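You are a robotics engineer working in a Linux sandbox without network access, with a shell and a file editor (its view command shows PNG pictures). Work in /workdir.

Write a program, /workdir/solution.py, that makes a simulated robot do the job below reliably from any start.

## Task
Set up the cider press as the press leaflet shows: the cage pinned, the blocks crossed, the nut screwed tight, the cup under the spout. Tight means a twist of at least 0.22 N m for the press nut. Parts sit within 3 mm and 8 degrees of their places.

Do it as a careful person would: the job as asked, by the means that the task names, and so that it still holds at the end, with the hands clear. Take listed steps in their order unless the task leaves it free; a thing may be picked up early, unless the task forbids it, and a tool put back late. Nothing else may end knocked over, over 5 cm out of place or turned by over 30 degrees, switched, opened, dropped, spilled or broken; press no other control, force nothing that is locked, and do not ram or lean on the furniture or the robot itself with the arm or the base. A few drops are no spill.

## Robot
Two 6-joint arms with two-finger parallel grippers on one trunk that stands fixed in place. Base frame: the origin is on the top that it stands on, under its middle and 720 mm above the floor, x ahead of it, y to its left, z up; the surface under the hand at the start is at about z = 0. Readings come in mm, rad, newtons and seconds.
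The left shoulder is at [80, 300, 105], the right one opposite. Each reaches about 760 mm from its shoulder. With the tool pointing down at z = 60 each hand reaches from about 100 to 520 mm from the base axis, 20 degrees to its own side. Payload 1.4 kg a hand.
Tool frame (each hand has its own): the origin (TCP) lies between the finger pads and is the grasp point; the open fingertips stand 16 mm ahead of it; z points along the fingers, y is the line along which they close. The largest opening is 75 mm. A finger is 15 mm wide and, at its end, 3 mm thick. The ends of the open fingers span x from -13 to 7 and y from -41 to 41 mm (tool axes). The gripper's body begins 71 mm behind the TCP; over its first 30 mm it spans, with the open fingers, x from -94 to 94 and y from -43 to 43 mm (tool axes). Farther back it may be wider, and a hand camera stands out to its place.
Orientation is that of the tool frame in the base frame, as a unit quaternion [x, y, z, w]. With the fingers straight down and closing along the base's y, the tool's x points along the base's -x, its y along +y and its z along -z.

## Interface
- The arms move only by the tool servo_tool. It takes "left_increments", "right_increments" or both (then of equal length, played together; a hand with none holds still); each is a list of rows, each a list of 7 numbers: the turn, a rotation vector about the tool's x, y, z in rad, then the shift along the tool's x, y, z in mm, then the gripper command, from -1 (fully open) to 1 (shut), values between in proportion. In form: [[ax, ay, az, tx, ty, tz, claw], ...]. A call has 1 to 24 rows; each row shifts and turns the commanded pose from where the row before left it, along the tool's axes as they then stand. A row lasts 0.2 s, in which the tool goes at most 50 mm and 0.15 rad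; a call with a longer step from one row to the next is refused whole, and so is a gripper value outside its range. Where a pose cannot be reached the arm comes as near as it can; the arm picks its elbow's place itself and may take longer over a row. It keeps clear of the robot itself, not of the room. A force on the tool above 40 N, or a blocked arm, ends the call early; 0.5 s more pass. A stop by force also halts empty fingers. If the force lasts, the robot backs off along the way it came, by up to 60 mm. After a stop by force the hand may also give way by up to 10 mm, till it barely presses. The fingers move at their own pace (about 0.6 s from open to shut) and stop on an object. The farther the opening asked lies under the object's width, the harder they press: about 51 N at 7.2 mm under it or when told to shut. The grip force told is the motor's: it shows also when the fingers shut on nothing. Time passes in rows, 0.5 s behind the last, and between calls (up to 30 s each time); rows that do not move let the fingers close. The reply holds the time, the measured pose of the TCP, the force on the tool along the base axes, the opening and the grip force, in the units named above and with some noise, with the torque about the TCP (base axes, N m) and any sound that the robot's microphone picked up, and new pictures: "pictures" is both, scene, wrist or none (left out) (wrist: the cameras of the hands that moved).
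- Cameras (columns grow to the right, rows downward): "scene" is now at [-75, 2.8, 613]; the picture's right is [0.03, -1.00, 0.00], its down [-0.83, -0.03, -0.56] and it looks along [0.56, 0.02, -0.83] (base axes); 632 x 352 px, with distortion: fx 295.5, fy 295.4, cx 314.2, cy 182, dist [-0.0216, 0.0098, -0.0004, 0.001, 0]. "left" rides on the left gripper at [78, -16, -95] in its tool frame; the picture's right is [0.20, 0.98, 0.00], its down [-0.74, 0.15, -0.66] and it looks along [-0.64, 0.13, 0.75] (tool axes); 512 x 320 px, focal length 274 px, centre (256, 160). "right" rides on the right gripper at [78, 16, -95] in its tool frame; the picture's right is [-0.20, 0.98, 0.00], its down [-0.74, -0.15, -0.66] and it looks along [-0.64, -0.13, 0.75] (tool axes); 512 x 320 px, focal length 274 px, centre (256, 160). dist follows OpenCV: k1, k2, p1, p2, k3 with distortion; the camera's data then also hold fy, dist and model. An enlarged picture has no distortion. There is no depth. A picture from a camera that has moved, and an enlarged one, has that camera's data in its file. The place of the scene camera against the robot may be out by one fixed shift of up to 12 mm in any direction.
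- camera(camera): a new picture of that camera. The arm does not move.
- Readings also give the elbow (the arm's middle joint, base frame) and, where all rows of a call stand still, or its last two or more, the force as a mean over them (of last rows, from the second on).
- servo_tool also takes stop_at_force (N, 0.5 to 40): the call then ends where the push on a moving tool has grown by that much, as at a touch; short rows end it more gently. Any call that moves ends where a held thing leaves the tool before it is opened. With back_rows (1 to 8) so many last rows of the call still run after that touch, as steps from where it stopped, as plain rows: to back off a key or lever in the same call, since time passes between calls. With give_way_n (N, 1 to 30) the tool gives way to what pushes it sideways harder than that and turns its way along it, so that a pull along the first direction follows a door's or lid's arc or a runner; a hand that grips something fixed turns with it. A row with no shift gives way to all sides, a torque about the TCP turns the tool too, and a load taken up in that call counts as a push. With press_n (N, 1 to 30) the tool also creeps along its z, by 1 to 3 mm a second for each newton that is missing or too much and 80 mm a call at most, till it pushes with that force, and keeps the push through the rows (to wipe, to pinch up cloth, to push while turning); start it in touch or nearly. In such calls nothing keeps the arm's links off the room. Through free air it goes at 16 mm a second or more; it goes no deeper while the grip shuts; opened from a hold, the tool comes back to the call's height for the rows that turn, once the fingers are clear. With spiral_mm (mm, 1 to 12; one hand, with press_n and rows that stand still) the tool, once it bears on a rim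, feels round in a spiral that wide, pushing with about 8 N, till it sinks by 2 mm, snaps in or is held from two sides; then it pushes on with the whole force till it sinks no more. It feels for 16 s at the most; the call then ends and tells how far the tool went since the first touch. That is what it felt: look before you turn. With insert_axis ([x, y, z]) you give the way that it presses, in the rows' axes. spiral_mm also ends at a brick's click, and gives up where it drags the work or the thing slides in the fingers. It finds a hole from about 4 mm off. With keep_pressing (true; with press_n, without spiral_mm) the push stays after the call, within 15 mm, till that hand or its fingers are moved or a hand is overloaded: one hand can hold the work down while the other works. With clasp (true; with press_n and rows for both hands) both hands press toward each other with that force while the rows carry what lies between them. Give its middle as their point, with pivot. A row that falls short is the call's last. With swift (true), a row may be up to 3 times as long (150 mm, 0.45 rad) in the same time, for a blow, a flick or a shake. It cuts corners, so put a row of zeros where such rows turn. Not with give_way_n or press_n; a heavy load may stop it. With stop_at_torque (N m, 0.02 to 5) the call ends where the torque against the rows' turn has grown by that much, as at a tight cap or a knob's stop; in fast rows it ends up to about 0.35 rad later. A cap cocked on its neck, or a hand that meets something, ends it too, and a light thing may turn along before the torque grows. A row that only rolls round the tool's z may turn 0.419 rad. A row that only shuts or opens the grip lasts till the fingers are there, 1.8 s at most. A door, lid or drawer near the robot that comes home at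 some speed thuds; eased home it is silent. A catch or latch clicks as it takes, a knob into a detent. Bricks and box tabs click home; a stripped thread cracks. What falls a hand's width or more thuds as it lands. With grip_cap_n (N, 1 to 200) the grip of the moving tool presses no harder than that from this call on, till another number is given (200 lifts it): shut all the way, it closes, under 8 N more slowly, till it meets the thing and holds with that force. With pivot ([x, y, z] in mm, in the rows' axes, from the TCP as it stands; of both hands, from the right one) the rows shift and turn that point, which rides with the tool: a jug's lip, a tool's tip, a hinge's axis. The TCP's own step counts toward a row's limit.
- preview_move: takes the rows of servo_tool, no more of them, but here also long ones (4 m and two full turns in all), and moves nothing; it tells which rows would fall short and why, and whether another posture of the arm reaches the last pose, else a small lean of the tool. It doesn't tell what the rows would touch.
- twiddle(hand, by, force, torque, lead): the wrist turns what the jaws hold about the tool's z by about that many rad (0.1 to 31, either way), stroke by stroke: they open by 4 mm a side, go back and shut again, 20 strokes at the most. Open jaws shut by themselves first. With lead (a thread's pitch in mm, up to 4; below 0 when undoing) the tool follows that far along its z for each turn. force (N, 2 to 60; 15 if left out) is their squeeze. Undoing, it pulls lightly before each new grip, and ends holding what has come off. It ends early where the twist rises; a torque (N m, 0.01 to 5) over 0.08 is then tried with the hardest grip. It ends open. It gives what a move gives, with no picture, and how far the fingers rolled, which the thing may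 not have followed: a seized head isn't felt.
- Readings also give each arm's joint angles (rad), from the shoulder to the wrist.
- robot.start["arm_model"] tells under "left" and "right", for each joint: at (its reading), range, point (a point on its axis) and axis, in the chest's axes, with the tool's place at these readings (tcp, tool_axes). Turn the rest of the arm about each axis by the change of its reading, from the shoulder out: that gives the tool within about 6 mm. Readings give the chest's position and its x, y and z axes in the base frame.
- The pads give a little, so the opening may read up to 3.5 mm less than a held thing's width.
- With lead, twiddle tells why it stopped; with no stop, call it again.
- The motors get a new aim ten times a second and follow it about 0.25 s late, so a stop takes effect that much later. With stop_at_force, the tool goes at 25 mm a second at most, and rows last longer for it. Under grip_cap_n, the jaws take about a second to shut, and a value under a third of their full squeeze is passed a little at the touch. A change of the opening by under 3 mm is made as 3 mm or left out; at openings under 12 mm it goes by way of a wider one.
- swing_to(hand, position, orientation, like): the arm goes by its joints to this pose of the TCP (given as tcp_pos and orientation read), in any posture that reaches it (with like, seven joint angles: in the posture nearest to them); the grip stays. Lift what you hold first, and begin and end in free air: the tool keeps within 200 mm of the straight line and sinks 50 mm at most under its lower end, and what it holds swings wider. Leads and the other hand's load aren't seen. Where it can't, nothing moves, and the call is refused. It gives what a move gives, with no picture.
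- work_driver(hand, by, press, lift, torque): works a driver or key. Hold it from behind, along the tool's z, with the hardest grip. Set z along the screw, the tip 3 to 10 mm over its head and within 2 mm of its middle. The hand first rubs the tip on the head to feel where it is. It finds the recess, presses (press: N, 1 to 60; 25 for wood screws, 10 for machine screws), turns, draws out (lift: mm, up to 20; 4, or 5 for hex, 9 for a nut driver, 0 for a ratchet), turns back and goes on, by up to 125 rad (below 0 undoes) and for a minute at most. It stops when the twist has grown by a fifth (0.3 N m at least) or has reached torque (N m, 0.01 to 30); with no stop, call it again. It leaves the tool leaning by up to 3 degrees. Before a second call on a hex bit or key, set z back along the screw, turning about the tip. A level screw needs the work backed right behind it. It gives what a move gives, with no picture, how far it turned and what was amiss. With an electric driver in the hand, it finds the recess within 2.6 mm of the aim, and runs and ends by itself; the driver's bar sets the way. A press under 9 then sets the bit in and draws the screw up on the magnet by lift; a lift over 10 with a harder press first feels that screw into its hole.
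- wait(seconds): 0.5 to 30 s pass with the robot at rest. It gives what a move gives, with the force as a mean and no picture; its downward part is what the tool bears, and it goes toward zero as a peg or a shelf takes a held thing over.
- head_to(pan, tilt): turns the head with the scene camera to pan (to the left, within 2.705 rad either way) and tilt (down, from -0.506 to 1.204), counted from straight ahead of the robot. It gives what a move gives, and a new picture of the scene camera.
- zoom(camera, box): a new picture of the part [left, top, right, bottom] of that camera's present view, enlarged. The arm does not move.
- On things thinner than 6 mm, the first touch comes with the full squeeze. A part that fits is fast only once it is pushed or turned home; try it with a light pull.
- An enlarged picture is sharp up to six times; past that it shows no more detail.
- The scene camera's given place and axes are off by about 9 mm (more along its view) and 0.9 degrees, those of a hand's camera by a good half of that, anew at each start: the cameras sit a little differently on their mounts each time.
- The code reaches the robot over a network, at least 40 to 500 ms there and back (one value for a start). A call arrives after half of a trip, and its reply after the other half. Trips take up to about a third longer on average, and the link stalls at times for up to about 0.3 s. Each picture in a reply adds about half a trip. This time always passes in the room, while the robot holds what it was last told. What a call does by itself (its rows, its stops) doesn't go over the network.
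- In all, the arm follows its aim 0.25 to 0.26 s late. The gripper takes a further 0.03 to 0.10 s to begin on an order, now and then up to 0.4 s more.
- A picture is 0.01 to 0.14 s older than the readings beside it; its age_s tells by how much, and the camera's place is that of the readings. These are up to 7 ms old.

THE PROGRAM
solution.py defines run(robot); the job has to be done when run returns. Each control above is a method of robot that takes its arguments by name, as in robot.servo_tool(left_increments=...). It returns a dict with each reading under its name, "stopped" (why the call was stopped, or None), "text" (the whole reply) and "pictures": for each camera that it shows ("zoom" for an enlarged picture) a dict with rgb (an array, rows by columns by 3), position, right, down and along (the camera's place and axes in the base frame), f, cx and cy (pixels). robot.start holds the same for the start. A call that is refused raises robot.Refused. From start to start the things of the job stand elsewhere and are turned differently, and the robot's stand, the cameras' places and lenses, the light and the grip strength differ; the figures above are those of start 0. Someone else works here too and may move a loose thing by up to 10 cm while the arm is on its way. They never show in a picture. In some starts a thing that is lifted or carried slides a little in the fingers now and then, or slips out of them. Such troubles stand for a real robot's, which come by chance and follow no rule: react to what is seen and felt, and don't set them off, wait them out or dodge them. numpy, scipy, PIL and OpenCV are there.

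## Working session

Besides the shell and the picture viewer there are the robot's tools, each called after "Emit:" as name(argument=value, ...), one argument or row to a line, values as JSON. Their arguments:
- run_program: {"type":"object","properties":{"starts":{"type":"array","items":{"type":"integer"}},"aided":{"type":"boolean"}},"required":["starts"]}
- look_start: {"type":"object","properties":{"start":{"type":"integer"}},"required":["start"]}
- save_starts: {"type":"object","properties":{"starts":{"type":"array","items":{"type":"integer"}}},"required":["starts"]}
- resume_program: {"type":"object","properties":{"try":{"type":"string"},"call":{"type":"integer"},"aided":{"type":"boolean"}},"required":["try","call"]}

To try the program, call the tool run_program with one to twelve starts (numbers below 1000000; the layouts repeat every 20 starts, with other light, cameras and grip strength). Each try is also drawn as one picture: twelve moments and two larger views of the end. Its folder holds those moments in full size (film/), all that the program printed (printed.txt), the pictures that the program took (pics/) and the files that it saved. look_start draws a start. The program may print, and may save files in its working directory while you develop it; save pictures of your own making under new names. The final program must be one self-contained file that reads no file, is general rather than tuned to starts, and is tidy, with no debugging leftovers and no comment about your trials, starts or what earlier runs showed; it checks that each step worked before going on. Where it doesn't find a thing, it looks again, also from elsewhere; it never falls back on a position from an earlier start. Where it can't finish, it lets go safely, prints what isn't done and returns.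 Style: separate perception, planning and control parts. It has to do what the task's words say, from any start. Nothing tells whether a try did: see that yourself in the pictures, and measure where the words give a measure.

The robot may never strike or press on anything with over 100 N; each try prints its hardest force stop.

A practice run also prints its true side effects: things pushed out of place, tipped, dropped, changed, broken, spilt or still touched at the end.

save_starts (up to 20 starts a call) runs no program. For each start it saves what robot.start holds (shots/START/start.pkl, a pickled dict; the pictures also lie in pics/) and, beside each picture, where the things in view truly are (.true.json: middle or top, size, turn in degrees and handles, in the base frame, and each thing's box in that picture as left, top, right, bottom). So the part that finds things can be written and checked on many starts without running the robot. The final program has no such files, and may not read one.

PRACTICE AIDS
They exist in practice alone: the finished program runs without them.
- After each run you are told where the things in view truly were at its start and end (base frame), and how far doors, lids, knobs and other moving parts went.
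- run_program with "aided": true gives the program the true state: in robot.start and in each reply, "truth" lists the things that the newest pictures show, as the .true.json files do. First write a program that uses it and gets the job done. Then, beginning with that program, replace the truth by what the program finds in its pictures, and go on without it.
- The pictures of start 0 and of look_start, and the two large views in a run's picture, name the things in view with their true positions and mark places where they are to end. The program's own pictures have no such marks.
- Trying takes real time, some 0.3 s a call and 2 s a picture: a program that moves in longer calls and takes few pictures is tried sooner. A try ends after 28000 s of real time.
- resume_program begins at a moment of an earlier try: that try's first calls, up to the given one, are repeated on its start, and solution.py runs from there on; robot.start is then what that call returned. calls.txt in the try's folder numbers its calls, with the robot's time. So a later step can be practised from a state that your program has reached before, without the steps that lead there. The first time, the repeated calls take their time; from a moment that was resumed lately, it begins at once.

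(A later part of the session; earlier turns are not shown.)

View /workdir/tmp/m.png

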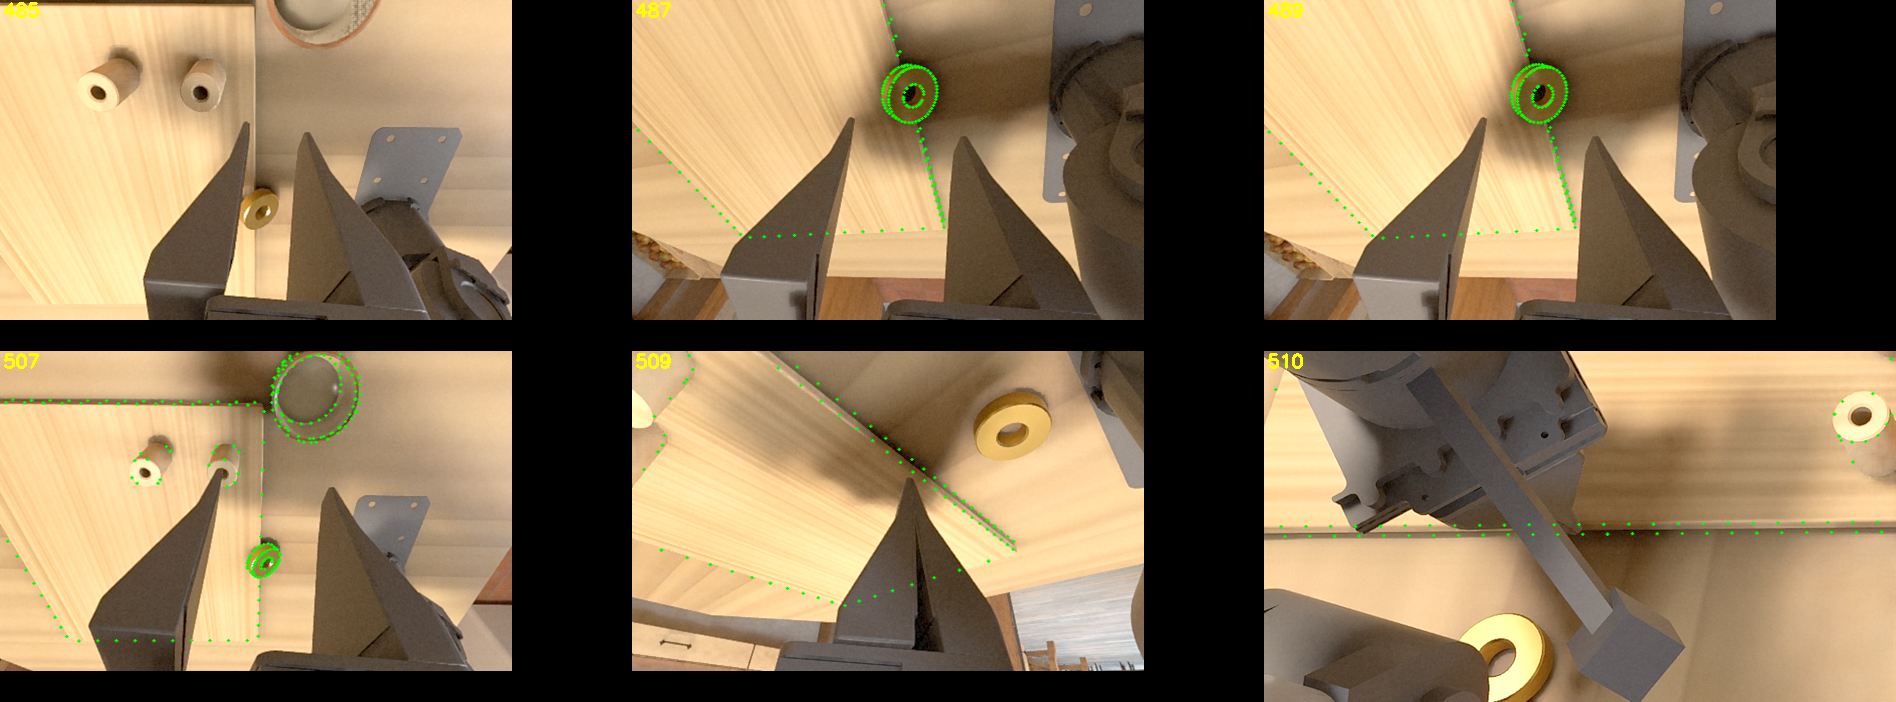

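```bash
cd /workdir && ls && wc -l src/*.py && cat src/h_control.py
```

```text
build.py
dev
old
pics
runs
shots
solution.py
src
start0
tmp
   180 src/a_geometry.py
   432 src/b_shapes.py
   254 src/c_vision.py
   190 src/d_search.py
   269 src/e_world.py
   218 src/f_watch.py
   497 src/g_plan.py
   141 src/h_control.py
   286 src/i_skills.py
   294 src/j_job.py
  2761 total


# ======================================================================================
# Control: moving the arms and the fingers
# ======================================================================================

FAST, CARRY, TURNING, STEADY, SLOW, CREEP = 44.0, 32.0, 26.0, 12.0, 5.0, 1.8  # mm a row; 330 mm count as one rad
MOST_ROWS = 24
TOUCH, CUP_SQUEEZE, FULL_SQUEEZE = 18.0, 18.0, 200.0  # N
PAD_CORNERS = PAD + np.array([[20, 0, 0], [-20, 0, 0], [0, 25, 0], [0, -25, 0]])


def row_time(A, B, pace):
    twist = twist_between(A, B)
    return max(norm(twist[:3]), 330 * norm(twist[3:])) / pace


def paced(start, legs):
    """Poses a row apart, through legs (pose, pace), starting and ending gently. Also gives the legs left over."""
    poses, times = [start], [0.0]
    while legs and times[-1] < MOST_ROWS - 6:
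        T, pace = legs[0]
        time, left = row_time(poses[-1], T, pace), MOST_ROWS - 4 - times[-1]
        poses.append(T if time <= left else moved(poses[-1], twist_between(poses[-1], T) * left / time))
        times.append(times[-1] + min(time, left) + 1e-9)
        legs = legs[1:] if time <= left else legs
    ramp = min(2.5, times[-1] / 2)
    middles = np.arange(math.ceil(times[-1] + ramp + 0.2)) + 0.5
    speeds = np.minimum(np.minimum(middles, middles[::-1]), max(ramp, 0.5))
    at = np.interp(np.cumsum(speeds) / speeds.sum() * times[-1], times, np.arange(len(times))).clip(max=len(times) - 1 - 1e-9)
    return [moved(poses[int(a)], twist_between(poses[int(a)], poses[int(a) + 1]) * (a % 1)) for a in at], legs


class Arms:
    def __init__(self, robot, world):
        self.robot, self.world, self.readings = robot, world, robot.start
        self.claw = {hand: -1.0 for hand in SIDE}
        self.load = {hand: None for hand in SIDE}
        self.width = {hand: 0.0 for hand in SIDE}
        self.borne = {hand: (0.0, PAD) for hand in SIDE}  # the weight that the command allows for, and where it hangs

    def play(self, hand, poses, **options):
        """Sends the arm from the first pose through the others, one a row. Tells whether it was stopped."""
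        thing, first = self.load[hand], braced(hand, poses[0], *self.borne[hand])
        self.borne[hand] = (thing.kind.weight, apply(self.world.filter.value[thing], thing.shape.centre)) if thing else (0.0, PAD)
        poses = [first] + [braced(hand, T, *self.borne[hand]) for T in poses[1:]]
        twists = [twist_between(A, B) for A, B in zip(poses, poses[1:])]
        rows = [[*map(float, twist[3:]), *map(float, twist[:3]), self.claw[hand]] for twist in twists]
        try:
            self.readings = self.robot.servo_tool(**{hand + "_increments": rows}, **options)
        except self.robot.Refused as refusal:
            raise Trouble(f"a move was refused ({refusal})")
        self.world.take(self.readings)
        width, stopped = self.width[hand], self.readings["stopped"] or ""
        if thing and ("left the tool" in stopped or self.world.gap[hand] < max(width - 7, width / 2)):
            self.unload(hand)
            thing.fallen = True
            raise Trouble(f"the {thing.kind.name} slipped out of the fingers")
        return bool(stopped)

    def follow(self, hand, legs, **options):
        """Moves the tool through legs (pose as the arm reads it, pace). Tells whether it was stopped."""
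        poses = [self.world.read[hand]]
        while legs:
            start = poses[-1]
            poses, legs = paced(start, legs)
            if self.play(hand, [start] + poses, **options):
                return True
        return False

    def travel(self, hand, route):
        top = CARRY if self.load[hand] else FAST
        legs = [(forward(hand, self.world.joints_to_read(hand, q)), np.clip(top * room, STEADY, top)) for q, room in route]
        if self.follow(hand, legs) or (legs and norm((self.world.read[hand] - legs[-1][0])[:3, 3]) > 30):
            raise Trouble("the arm was stopped on its way")

    def glide(self, hand, poses, pace=STEADY, **options):
        """Moves the tool straight through true poses. Tells whether it was stopped."""
        return self.follow(hand, [(self.world.pose_to_read(hand, T), pace) for T in poses], **options)

    def offsets(self, hand, T):
        """How the corners of the load, or else of the pads, are shifted from where this tool pose has them."""
        thing = self.load[hand]
        points = apply(self.world.filter.value[thing], thing.shape.hull) if thing else PAD_CORNERS
        return apply(self.world.tool(hand), points) - apply(T, points)

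    def miss(self, hand, T, height=0.5):
        """The usual size of those shifts; height counts by the given share."""
        return math.sqrt(((self.offsets(hand, T) * [1, 1, height]) ** 2).sum(1).mean())

    def above(self, hand, T):
        return self.offsets(hand, T)[:, 2].mean()

    def settle(self, hand, T, within, most=9.0):
        """The joints are soft, so what is left of a move is made up for; in all by `most`, in case something is in
        the way. Tells whether the tool has about got there."""
        for n in range(4):
            step = twist_between(self.world.tool(hand), T) * (0.75 if n else 1.0)
            most -= norm(step[:3])
            if self.miss(hand, T) <= within + 0.15 * n or most < 0:
                break
            self.glide(hand, [moved(self.world.tool(hand), step)], SLOW)
        return self.miss(hand, T) < within + 2

    def twist(self, hand):
        """The twist that the hand reads against turning clockwise, about the upright through its pads."""
        lever = self.world.read[hand][:3, :3] @ PAD / 1000
        return (self.readings[hand + "_wrist_torque"] - np.cross(lever, self.readings[hand + "_ft_force"]))[2]

    def set_gap(self, hand, gap):
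        self.claw[hand] = float(np.clip(1 - gap / 37.5, -1, 1))

    def move_fingers(self, hand, gap, **options):
        self.set_gap(hand, gap)
        self.play(hand, [self.world.read[hand]] * 2, **options)

    def shut(self, hand, thing, grip, squeeze):
        """Shuts the fingers on a thing that lies between them as the grip has it."""
        self.move_fingers(hand, 0, grip_cap_n=squeeze)
        if not -5 < self.world.gap[hand] - grip.width < 3.5:
            raise Trouble(f"the fingers did not shut well on the {thing.kind.name}")

    def grasp(self, hand, thing, grip):
        self.shut(hand, thing, grip, CUP_SQUEEZE if thing.kind is CUP else FULL_SQUEEZE)
        self.world.attach(thing, hand, grip.tool)
        self.load[hand], self.width[hand] = thing, grip.width

    def grip(self, hand):
        """How the hand holds its load now."""
        return Grip(inv(self.world.filter.value[self.load[hand]]), self.width[hand])

    def unload(self, hand):
        self.world.detach(self.load[hand])
        self.load[hand] = None

    def release(self, hand, gap):
        """Lets the ground take over the load's weight, and opens the fingers."""
        self.unload(hand)
        if self.borne[hand][0]:
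            self.play(hand, [self.world.read[hand]] * 3)
        self.move_fingers(hand, gap)
```

```bash
cd /workdir && cat src/i_skills.py
```

```text
# ======================================================================================
# Control: taking, putting and screwing, guided by the pictures
# ======================================================================================

SEATED_TWIST, MOST_TWIST = 0.25, 0.62  # N m; the readings hold up to about 0.2 of the joints' own friction
HUB_SQUEEZE = 46.0  # N; with this the pads slip round the nut's hub at about twice the twist that is asked


class Skills:
    def __init__(self, world, watcher, planner, arms):
        self.world, self.watcher, self.planner, self.arms = world, watcher, planner, arms
        self.origin = []  # the place on the table that the load came from, if it did

    # ---- getting about

    def go(self, hand, q):
        other = next(h for h in SIDE if h != hand)
        for mover, goal in ((other, PARK), (hand, q)):
            if not self.planner.parked(mover) if goal is PARK else abs(self.world.joints(mover) - goal).max() > 0.01:
                self.arms.travel(mover, self.planner.route(mover, goal, self.arms.load[mover]))

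    def go_to(self, hand, T):
        q = inverse(hand, T)
        if joint_room(q) < 0:
            raise Trouble("a pose is out of reach")
        self.go(hand, q)

    def park(self):
        self.go("left", PARK)

    def unfold(self):
        """From the start, both arms go up and back, out of the head's view."""
        world, arms = self.world, self.arms
        for hand in SIDE:
            arms.follow(hand, [(shifted(world.read[hand], 70 * UP) @ pose(R=ry(-0.45)), FAST)])
            arms.travel(hand, [(world.joints(hand) + (PARK - world.joints(hand)) * n / 12, 1.0) for n in range(1, 13)])

    def withdraw(self, hand):
        """Takes a hand up from whatever it is at."""
        world, arms = self.world, self.arms
        if not self.planner.parked(hand):
            if not arms.load[hand] and arms.claw[hand] == 1 and world.gap[hand] > 3:
                arms.move_fingers(hand, world.gap[hand] + 10)
            arms.travel(hand, [(raised(hand, world.joints(hand), height), 0.2) for height in (20, 40)])

    def back_off(self, hand, near):
        """Takes the fingers out by way of a near pose, to where the hand's camera sees what they have left."""
        hover = self.planner.hover_pose(hand, near, round(self.world.gap[hand]), self.planner.obstacles(hand))
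        self.arms.glide(hand, [near, hover], 9)

    def look_from(self, hand, point, distance=330.0):
        """Brings a hand's camera to see a point and gives its picture; None if there is no such view."""
        q = self.planner.view(hand, np.array(point, float), distance)
        if q is not None:
            self.go(hand, q)
            return self.watcher.hand_picture(hand)

    def fail(self, hand, tool, why):
        """Gives up a move; the planner then prefers other poses of the tool."""
        self.planner.shunned.append((hand, tool))
        raise Trouble(why)

    # ---- taking

    def reach_for(self, hand, thing, grip):
        """Brings the open fingers round a thing, looking on the way."""
        world, arms, name = self.world, self.arms, thing.kind.name
        planned = world.pose(thing)

        def check_place():
            if thing.lost or norm((world.pose(thing) - planned)[:3, 3]) > 14:
                raise Trouble(f"the {name} is not where it was")

        wide = grip.opening(PICK_ROOM)
        arms.set_gap(hand, wide)
        self.go_to(hand, self.planner.hover_pose(hand, near_pose(planned, grip), wide, self.planner.obstacles(hand)))
        self.watcher.look(hand, [thing])
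        check_place()
        arms.glide(hand, [near_pose(world.pose(thing), grip)])
        shown = self.watcher.sees(hand, thing)
        check_place()
        T = world.pose(thing)
        if not shown:
            self.fail(hand, T @ grip.tool, f"the {name} does not show before the fingers")
        if self.planner.pick_site(thing, [10 * UP]).clearance(hand, grip, T) < -3.5:
            raise Trouble(f"there is no room for the fingers at the {name}")
        arrived = arms.settle(hand, near_pose(T, grip), 2.0, 25)
        if not arrived or arms.glide(hand, [T @ grip.tool], SLOW, stop_at_force=TOUCH) or not arms.settle(hand, T @ grip.tool, 1.1):
            self.fail(hand, T @ grip.tool, f"the fingers did not get to the {name}")

    def take(self, plan):
        world, arms, hand, thing = self.world, self.arms, plan.hand, plan.thing
        world.turn_frame(thing, plan.spin)
        self.reach_for(hand, thing, plan.grip)
        self.origin = [] if thing.fitted else [world.pose(thing)]
        self.planner.shunned.append((hand, world.tool(hand)))
        arms.grasp(hand, thing, plan.grip)
        self.planner.shunned.pop()
        way = [shifted(world.tool(hand), shift) for shift in reversed(plan.way)]
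        if arms.glide(hand, way, 8, stop_at_force=30 if thing.fitted else None) or norm((world.tool(hand) - way[-1])[:3, 3]) > 20:
            raise Trouble(f"the {thing.kind.name} does not come free")
        self.watcher.look(hand, [thing])

    def drag(self, thing, hand, tool, shift):
        """Pulls a thing along the table, with a fingertip in its hole."""
        world, arms, planned = self.world, self.arms, self.world.centre(thing)
        arms.set_gap(hand, 0)
        self.go_to(hand, shifted(tool, 20 * UP))
        if not self.watcher.inspect(hand, thing) or norm(world.centre(thing) - planned) > 14:
            raise Trouble(f"the {thing.kind.name} is not where it was")
        tool = shifted(tool, world.centre(thing) - planned)
        arms.settle(hand, shifted(tool, 20 * UP), 1.0, 25)
        arms.glide(hand, [tool], SLOW)
        arms.settle(hand, tool, 0.8)
        first = world.tool(hand)
        arms.glide(hand, [shifted(first, -7 * UP), shifted(first, shift - 7 * UP)], SLOW, stop_at_force=TOUCH)
        T, gone = world.pose(thing), (world.tool(hand) - first)[:3, 3] * [1, 1, 0]
        world.turn_frame(thing, inv(T) @ shifted(T, gone))
        world.loosen(thing, 4, 0.15)
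        self.back_off(hand, shifted(world.tool(hand), 30 * UP))
        if not self.watcher.inspect(hand, thing):
            raise Trouble(f"the {thing.kind.name} did not follow the finger")

    # ---- putting

    def carrying(self, site, spin, shift):
        """The tool's pose that has the load at a site but for a shift, by the latest estimate."""
        return shifted(site.goal() @ spin, shift) @ self.arms.grip(site.thing.hand).tool

    def align(self, site, target, within, most):
        """Looks and corrects until the load is at a target, which moves with the estimate. Tells whether it got there."""
        thing, hand = site.thing, site.thing.hand
        for _ in range(3):
            self.watcher.inspect(hand, thing, site.landmarks)
            small = self.arms.miss(hand, target()) < within + 1.2
            if not self.arms.settle(hand, target(), within, most):
                return False
            if small:
                break
        return True

    def descend(self, site, spin, surely):
        """Carries the load along a site's way. Tells how many of the way's points it has reached."""
        hand = site.thing.hand
        for n, shift in enumerate(site.way):
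            target = functools.partial(self.carrying, site, spin, shift)
            precise = n > 0 and norm(shift[:2]) < 14 and (n < 2 or shift[2] < 17)
            if n > 0 and self.arms.glide(hand, [target()], SLOW, stop_at_force=TOUCH):
                return n
            if not self.align(site, target, 0.85 if precise else 1.6, 9 if n else 30):
                return n
            if surely:
                self.check_load(site, site.goal() @ spin)
        return len(site.way)

    def land(self, site, spin, exactly):
        """Sets the load on its ground. Pushed along there it would drag that too, so it is put right by small hops.
        Tells whether it is down."""
        world, arms, thing, hand = self.world, self.arms, site.thing, site.thing.hand
        target = functools.partial(self.carrying, site, spin, site.way[-1] * [1, 1, 0] + 0.3 * UP)
        arms.glide(hand, [target()], SLOW, stop_at_force=TOUCH)
        for n in range(3):
            self.watcher.inspect(hand, thing, site.landmarks)
            if arms.above(hand, target()) > 1.6:
                arms.glide(hand, [shifted(world.tool(hand), -min(arms.above(hand, target()), 6) * UP)], SLOW)
            if arms.above(hand, target()) > 3.2:
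                return False
            if not exactly or arms.miss(hand, target(), 0) < 1.1 + 0.25 * n:
                break
            level = shifted(target(), arms.above(hand, target()) * UP)
            arms.glide(hand, [shifted(world.tool(hand), 5 * UP), shifted(level, 5 * UP), level], CREEP)
        return True

    def lower(self, site, surely=True):
        """Brings the load down at a site. Where it meets something it backs out and tries again; if it need not go
        surely to its place, it stays where it meets the ground."""
        world, arms, thing, hand = self.world, self.arms, site.thing, site.thing.hand
        index = site.best(hand, arms.grip(hand), -3.5)[1]
        if index is None:
            raise Trouble(f"the {thing.kind.name} cannot be put down as it is held")
        spin = site.spins[index]
        if arms.miss(hand, self.carrying(site, spin, site.way[0])) > 12:
            self.go_to(hand, self.carrying(site, spin, site.way[0]))
        for _ in range(3):
            world.loosen(thing, 1.0, 0.03)
            reached = self.descend(site, spin, surely)
            if reached == len(site.way) and (self.land(site, spin, surely and thing.kind not in GUIDED) or not surely):
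                return
            world.jolt(0.5, 0.005)
            arms.glide(hand, [self.carrying(site, spin, shift) for shift in site.way[max(reached - 1, 0)::-1]], 8)
        self.fail(hand, self.carrying(site, spin, 0 * UP), f"the {thing.kind.name} does not go into its place")

    def check_load(self, site, T):
        thing, hand = site.thing, site.thing.hand
        for mark in site.landmarks:
            if mark.lost or (mark.kind is PRESS and mark.misses > 1):
                raise Trouble(f"the {mark.kind.name} is not where it was")
        if thing.misses > 3 or site.clearance(hand, self.arms.grip(hand), T) < -4.5:
            raise Trouble(f"the {thing.kind.name} has slid in the fingers")

    def let_go(self, site):
        world, arms, thing, hand = self.world, self.arms, site.thing, site.thing.hand
        grip, T = arms.grip(hand), world.pose(thing)
        arms.release(hand, site.opening(hand, grip, T))
        thing.fitted = bool(site.landmarks) and thing.kind is not CUP
        self.back_off(hand, near_pose(T, grip))
        for neighbour in site.landmarks[1:]:
            world.loosen(neighbour, 0.6)
        return self.watcher.inspect(hand, thing, site.landmarks)

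    def put(self, site, surely=True):
        """Puts the load down at a site. Tells whether it shows there afterwards."""
        self.lower(site, surely)
        return self.let_go(site)

    def set_down(self, thing):
        """Puts the load back where it came from, or else on a free spot."""
        site = self.planner.aside(thing, self.arms.grip(thing.hand), self.origin)
        self.origin = []
        if not site:
            raise Trouble(f"there is no spot for the {thing.kind.name}")
        self.put(site, surely=False)

    # ---- screwing

    def note_turn(self, nut, angle, doubt):
        """Takes in that the nut has been turned clockwise."""
        nut.turns += angle / (2 * np.pi)
        self.world.turn_frame(nut, pose([0, 0, -PITCH * angle / (2 * np.pi)], rz(-angle)))
        self.world.loosen(nut, 0.2 + 0.06 * angle, [0.005, 0.005, doubt])
        self.world.jolt(0.4, 0.01)

    def stir(self, nut, angle, landmarks):
        """Runs the loose nut down its thread: one fingertip goes round and pushes a wing."""
        world, arms, (hand, R) = self.world, self.arms, self.planner.stir(nut)
        arms.set_gap(hand, 0)
        self.go_to(hand, shifted(stirring(world.pose(nut), R, heading(world.pose(nut)) + np.pi / 2), 28 * UP))
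        self.find_nut(hand, nut, landmarks)
        T = world.pose(nut)
        circle = [shifted(stirring(T, R, heading(T) + np.pi / 2 - a), -UP * PITCH * a / (2 * np.pi))
                  for a in np.linspace(0, angle + 1.3, round(6 * angle) + 8)]
        arms.settle(hand, shifted(circle[0], 28 * UP), 1.5, 90)
        if arms.glide(hand, circle[:1], SLOW, stop_at_force=TOUCH) or not arms.settle(hand, circle[0], 1.5):
            raise Trouble("the fingertip did not get between the nut's wings")
        self.note_turn(nut, angle, 0.3)
        if arms.glide(hand, circle[1:] + circle[-2:-5:-1], 9):
            raise Trouble("the fingertip was stopped on its way round")
        self.back_off(hand, shifted(circle[-4], 26 * UP))
        self.find_nut(hand, nut, landmarks)

    def stroke(self, nut, landmarks):
        """Turns the nut by its hub as far as the arm goes. Where the twist rises it goes on slowly, until the nut stays
        behind while the pads slip round it. Tells whether it is tight."""
        world, arms, (hand, grip, spin, angle) = self.world, self.arms, self.planner.stroke(nut)
        world.turn_frame(nut, spin)
        self.reach_for(hand, nut, grip)
        arms.shut(hand, nut, grip, HUB_SQUEEZE)
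        first, twists = world.tool(hand), [0.0]

        def turned():
            return -wrap(heading(world.tool(hand) @ inv(first)) + angle / 2) + angle / 2

        def turn(by, pace, **options):
            axis, T = pose(world.pose(nut)[:3, 3]), world.tool(hand)
            arc = [axis @ pose([0, 0, -PITCH * a / (2 * np.pi)], rz(-a)) @ inv(axis) @ T for a in np.linspace(0, by, round(8 * by) + 2)]
            return arms.glide(hand, arc[1:], pace, **options)

        if turn(angle, TURNING, stop_at_torque=SEATED_TWIST) or arms.twist(hand) > SEATED_TWIST:
            while len(twists) < 15 and twists[-1] < MOST_TWIST and turned() < angle + 0.05:
                turn(0.03, SLOW)
                twists.append(arms.twist(hand))
        self.note_turn(nut, turned(), 0.05)
        unslipped = heading(world.pose(nut))
        arms.move_fingers(hand, grip.opening(PICK_ROOM))
        self.back_off(hand, shifted(world.tool(hand), 28 * UP))
        shown = self.find_nut(hand, nut, landmarks)
        slip = wrap(2 * (heading(world.pose(nut)) - unslipped)) / 2
        return max(twists) > MOST_TWIST or (shown and max(twists) > 0.3 and 0.16 < slip < 0.7)

    def find_nut(self, hand, nut, landmarks):
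        """Looks how the nut stands after it has been turned. Tells whether it shows."""
        pictures = [self.watcher.hand_picture(hand), self.watcher.scene_picture(self.world.centre(nut), 65)]
        self.watcher.find_turn(nut, pictures)
        return any([nut in self.watcher.observe(picture, [*landmarks, nut]) for picture in pictures])
```

```bash
cd /workdir && cat src/j_job.py
```

```text
# ======================================================================================
# The job
# ======================================================================================

MOST_TRIES, MOST_TROUBLES, MOST_NUT_MOVES = 7, 16, 24


class Job:
    def __init__(self, robot):
        self.world = World(robot.start)
        self.watcher, self.planner, self.arms = Watcher(robot, self.world), Planner(self.world), Arms(robot, self.world)
        self.skills = Skills(self.world, self.watcher, self.planner, self.arms)
        self.steps, self.tight = leaflet_steps(), False

    # ---- finding things

    def begin(self):
        """Finds the things with the head; then each hand's camera looks at them, which ties the arms to the head."""
        world, watcher = self.world, self.watcher
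        for hand in SIDE:
            watcher.calibrate(Picture(self.arms.readings["pictures"][hand], hand))
        self.skills.unfold()
        watcher.aim_head()
        watcher.survey()
        for hand in SIDE:
            own = [world.centre(t) for t in world.of_kind(*PARTS) if (world.centre(t)[1] > 0) == (hand == "left")]
            views = [(np.median(own, axis=0), 370)] if own else []
            for point, distance in views + [(world.centre(press), 330) for press in world.of_kind(PRESS)]:
                picture = self.skills.look_from(hand, point, distance)
                if picture:
                    watcher.calibrate(picture)
                    watcher.observe(picture, most=10)
        self.look_round(PRESS, *PARTS)

    def look_round(self, *kinds):
        """While things of these kinds are missing, the hands look wherever the head does not see."""
        watcher, tried = self.watcher, []
        while set(kinds) & set(watcher.missing()) and len(tried) < 12:
            spots = np.array([p for p in watcher.unseen if all(norm(p - other) > 90 for other in tried)])
            if not len(spots):
                return
            point = spots[(np.linalg.norm(spots[:, None] - spots, axis=-1) < 110).sum(1).argmax()]
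            tried.append(point)
            if picture := self.skills.look_from("left" if point[1] > 0 else "right", point):
                watcher.observe(picture)
                watcher.search(picture, (point[:2] - 150, point[:2] + 150))

    def look_for(self, kind):
        """Looks for things of a kind on the table, and also on the press if one has fallen."""
        self.skills.park()
        self.watcher.survey()
        for press in self.world.of_kind(PRESS) if kind in self.watcher.fallen and kind in self.watcher.missing() else ():
            self.watcher.search_fall(self.world.centre(press))
        self.look_round(kind)

    def look_again(self, kind):
        """Looks for the things of a kind, and at each loose one from near by."""
        self.look_for(kind)
        for thing in self.loose(kind):
            centre = self.world.centre(thing)
            if picture := self.skills.look_from("left" if centre[1] > 0 else "right", centre, 280):
                self.watcher.observe(picture, [thing])

    def review(self):
        """With the arms out of the way, looks closely at the press and at all that is in place."""
        self.skills.park()
        things = [self.press()] + [thing for thing in map(self.occupant, self.steps) if thing]
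        self.watcher.zoom_on(apply(self.world.pose(self.press()), [-30, 0, 110]), 130, things)
        for step in self.steps:
            thing = self.occupant(step)
            if thing and not thing.seated and step.kind not in (PIN, NUT):
                if abs(self.height(thing) - step.place[2, 3]) < 2.8 and tilt(self.world.pose(thing)) < 0.05:
                    self.world.seat(thing, self.press(), step.place[2, 3])

    # ---- what is where

    def press(self):
        if not self.world.of_kind(PRESS):
            raise Trouble("the press is not found")
        return self.world.of_kind(PRESS)[0]

    def height(self, thing):
        return (inv(self.world.pose(self.press())) @ self.world.pose(thing))[2, 3]

    def goal(self, step):
        """A part's place. The second half and the pins go by the eyes that are there."""
        world, T = self.world, self.world.pose(self.press()) @ step.place
        if step.kind is HIGH_HALF and (low := self.occupant(self.steps[0])):
            return pose([*world.pose(low)[:2, 3], T[2, 3]], rz(heading(world.pose(low)) + np.pi))
        if step.kind is PIN and all(halves := [self.occupant(s) for s in self.steps[:2]]):
            eyes = [apply(world.pose(half), [side * step.place[0, 3], 0, 56]) for half, side in zip(halves, (1, -1))]
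            return pose([*(0.35 * eyes[0] + 0.65 * eyes[1])[:2], T[2, 3]], T[:3, :3])
        return T

    def occupant(self, step):
        """The thing that is at a step's place, well or badly; None if there is none."""
        goal = self.world.pose(self.press()) @ step.place
        for thing in self.world.of_kind(step.kind):
            sideways, upward, angle = step.misfit(self.world.pose(thing), goal)
            if not (thing.lost or thing.hand) and sideways < 16 and -14 < upward < 32 and angle < 0.6:
                return thing

    def loose(self, kind):
        placed = [self.occupant(step) for step in self.steps if step.kind is kind]
        return [thing for thing in self.world.of_kind(kind) if not thing.lost and thing not in placed]

    def in_place(self, step):
        """Tells whether a step is done. A part that has just been put down is held to closer limits than the task's."""
        thing = self.occupant(step)
        if not thing or step.kind is NUT:
            return bool(thing) and self.tight and abs(self.height(thing) - NUT_SEAT) < 3
        sideways, upward, angle = step.misfit(self.world.pose(thing), self.goal(step))
        share = 0.95 if step.kind in GUIDED or self.covers(step) else np.clip(0.45 + 0.15 * step.tries, 0.8 * step.passed, 0.95)
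        fits = sideways < (5 if step.kind in GUIDED else 3 * share) and abs(upward) < 3 + 2 * step.passed and angle < 0.14 * share
        step.passed |= fits
        return fits

    def covers(self, step):
        """The steps whose parts lie on top of this one's, the highest first."""
        return [other for other in reversed(self.steps) if other.lies_on(step) and self.occupant(other)]

    def locked(self, step):
        """The pins hold the cage, and the nut holds the stack."""
        holders = [s for s in self.steps if s.kind is (PIN if step.kind in HALVES else NUT if step.kind in STACKED else None)]
        return bool(holders) and all(map(self.occupant, holders))

    def next_step(self):
        """The first step that is not done. A part that lies about right is left so once its tries are spent."""
        for step in self.steps:
            if not (self.in_place(step) or self.locked(step) or (step.tries == MOST_TRIES and self.occupant(step))):
                return step

    def way(self, step):
        return step.way @ self.goal(step)[:3, :3].T

    def landmarks(self, step):
        """The press, and the parts that a step's part has to fit between."""
        kinds = HALVES + (LID,) if step.kind is LID else HALVES if step.kind in HALVES + (PIN,) else ()
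        return [self.press(), *filter(None, (self.occupant(s) for s in self.steps if s.kind in kinds and s is not step))]

    def site(self, step, thing, way=None, turned=None):
        return Site(self.planner, thing, lambda: self.goal(step), self.way(step) if way is None else way, RELEASE_ROOM,
                    turned or step.spins, self.landmarks(step))

    # ---- doing a step

    def plan(self, step):
        """The best way to bring a part to a step's place. One that lies on the press comes first."""
        world, planner, there = self.world, self.planner, self.occupant(step)
        picks = [planner.pick_site(there, self.way(step))] if there else map(planner.pick_site, self.loose(step.kind))
        plans = filter(None, (planner.transfer(pick, self.site(step, pick.thing)) for pick in picks))
        axis = world.pose(self.press())[:2, 3]
        return min(plans, key=lambda plan: plan.cost - 10 * (norm(world.centre(plan.thing)[:2] - axis) < 105), default=None)

    def pull_near(self, kind):
        for thing in self.loose(kind) if kind in (PLATE, WASHER) else ():
            if how := self.planner.drag(thing):
                self.skills.drag(thing, *how)

    def dare_more(self, _):
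        self.planner.least_room = SCANT_ROOM

    def make_room(self):
        """Parts that lie so near the press that it would bar the hand once it is built up are moved away first."""
        world, planner, press = self.world, self.planner, self.world.pose(self.press())
        for kind, step in {step.kind: step for step in self.steps[2:]}.items():
            ahead = [s.kind.shape.solids.at(press @ s.place) for s in self.steps[:self.steps.index(step)]]
            for thing in self.loose(kind):
                if norm((world.centre(thing) - press[:3, 3])[:2]) < 290 and not planner.taking(planner.pick_site(thing, ahead=ahead), 3.5):
                    if plan := planner.transfer(planner.pick_site(thing), self.site(step, thing), ahead):
                        self.skills.take(plan)
                        self.skills.put(planner.spot_site(thing, plan.spot, RELEASE_ROOM), surely=False)

    def bring(self, step):
        """Takes a part, anew from a spot on the table if no one grip will do, and puts it in its place."""
        skills = self.skills
        for _ in range(3):
            self.planner.least_room = USUAL_ROOM
            plan = self.plan(step)
            for remedy in (self.look_again, self.pull_near, self.dare_more, self.pull_near):
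                if not plan:
                    remedy(step.kind)
                    plan = self.plan(step)
            if not plan:
                raise Trouble(f"no {step.kind.name} is found within reach")
            skills.take(plan)
            if plan.spot is None:
                return skills.put(self.site(step, plan.thing))
            skills.put(self.planner.spot_site(plan.thing, plan.spot, RELEASE_ROOM), surely=False)
        raise Trouble(f"no grip on the {step.kind.name} suits its place")

    def take_up(self, thing, way):
        plan = self.planner.taking(self.planner.pick_site(thing, way))
        if not plan:
            raise Trouble(f"the fingers cannot get at the {thing.kind.name}")
        self.skills.take(plan)

    def adjust(self, step, thing):
        """Lifts a part a little and puts it right."""
        self.take_up(thing, [3 * UP])
        return self.skills.put(self.site(step, thing, [3 * UP], [step.nearest_spin(self.world.pose(thing), self.goal(step))]))

    def screw(self, step, nut):
        """Runs the nut down till about a turn is left, and does the rest in a grip, which does not push the press."""
        def turns_left():
            return (min(self.height(nut), THREAD_START - PITCH * nut.turns) - NUT_SEAT) / PITCH

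        self.watcher.find_turn(nut, [self.watcher.scene_picture(self.world.centre(nut), 65)])
        for _ in range(MOST_NUT_MOVES):
            if turns_left() > 1.5:
                self.skills.stir(nut, 2 * np.pi * min(turns_left() - 0.85, 3.0), self.landmarks(step))
            elif self.skills.stroke(nut, self.landmarks(step)):
                self.tight = True
                return
        raise Trouble("the nut does not seat")

    def do(self, step):
        thing = self.occupant(step)
        sideways, upward, angle = step.misfit(self.world.pose(thing), self.goal(step)) if thing else (np.inf,) * 3
        if step.kind is NUT and thing and (thing.turns or (sideways < 3 and upward < 3 and angle < 0.12)):
            return self.screw(step, thing)
        for other in self.covers(step):
            if cover := self.occupant(other):
                other.passed = False
                self.take_up(cover, self.way(other))
                self.skills.set_down(cover)
        near = sideways < 8 and abs(upward) < 3 and step.kind not in (PIN, NUT)
        if not (self.adjust(step, thing) if near else self.bring(step)):
            raise Trouble(f"{step.name} does not show in its place")

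    def recover(self):
        """Gets the hands free and clear, and looks at everything anew."""
        world, skills, watcher = self.world, self.skills, self.watcher
        for hand in SIDE:
            skills.withdraw(hand)
            if self.arms.load[hand]:
                skills.set_down(self.arms.load[hand])
        skills.park()
        world.jolt(1.0, 0.02)
        for thing in [thing for thing in world.things if thing.fallen]:
            world.things.remove(thing)
            watcher.fallen.add(thing.kind)
            watcher.search_fall(world.centre(thing))
        watcher.survey()

    def advance(self):
        """Does the first step that is not done. Tells whether there is more to do."""
        if not self.world.of_kind(PRESS):
            self.look_for(PRESS)
        self.review()
        step = self.next_step()
        if not step or step.tries == MOST_TRIES:
            return False
        if step is self.steps[0]:
            self.make_room()
        step.tries, step.passed = step.tries + 1, False
        self.do(step)
        return True

    def leave(self):
        """Lets go of whatever is still held, as low as the hand gets, and takes the hands clear."""
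        for hand in SIDE:
            if self.arms.load[hand]:
                thing = self.arms.load[hand]
                drop = apply(self.world.pose(thing), thing.shape.hull)[:, 2].min()
                self.arms.glide(hand, [shifted(self.world.tool(hand), -drop * UP)], SLOW, stop_at_force=8)
                self.arms.release(hand, self.arms.width[hand] + PICK_ROOM)
                self.skills.withdraw(hand)
        self.skills.park()

    def report(self):
        found = self.world.of_kind(PRESS)
        left = [step.name for step in self.steps if not (found and self.in_place(step))]
        print("Not done: " + ", ".join(left) + "." if left else "The press is set up.")

    def run(self):
        action, troubles = self.begin, 0
        while action and troubles < MOST_TROUBLES:
            try:
                action = None if action() is False else self.advance
            except Trouble as trouble:
                print(f"Trouble: {trouble}.")
                action, troubles = self.recover, troubles + 1
        try:
            self.leave()
        except Trouble as trouble:
            print(f"Trouble: {trouble}.")
        self.report()


def run(robot):
    Job(robot).run()
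```

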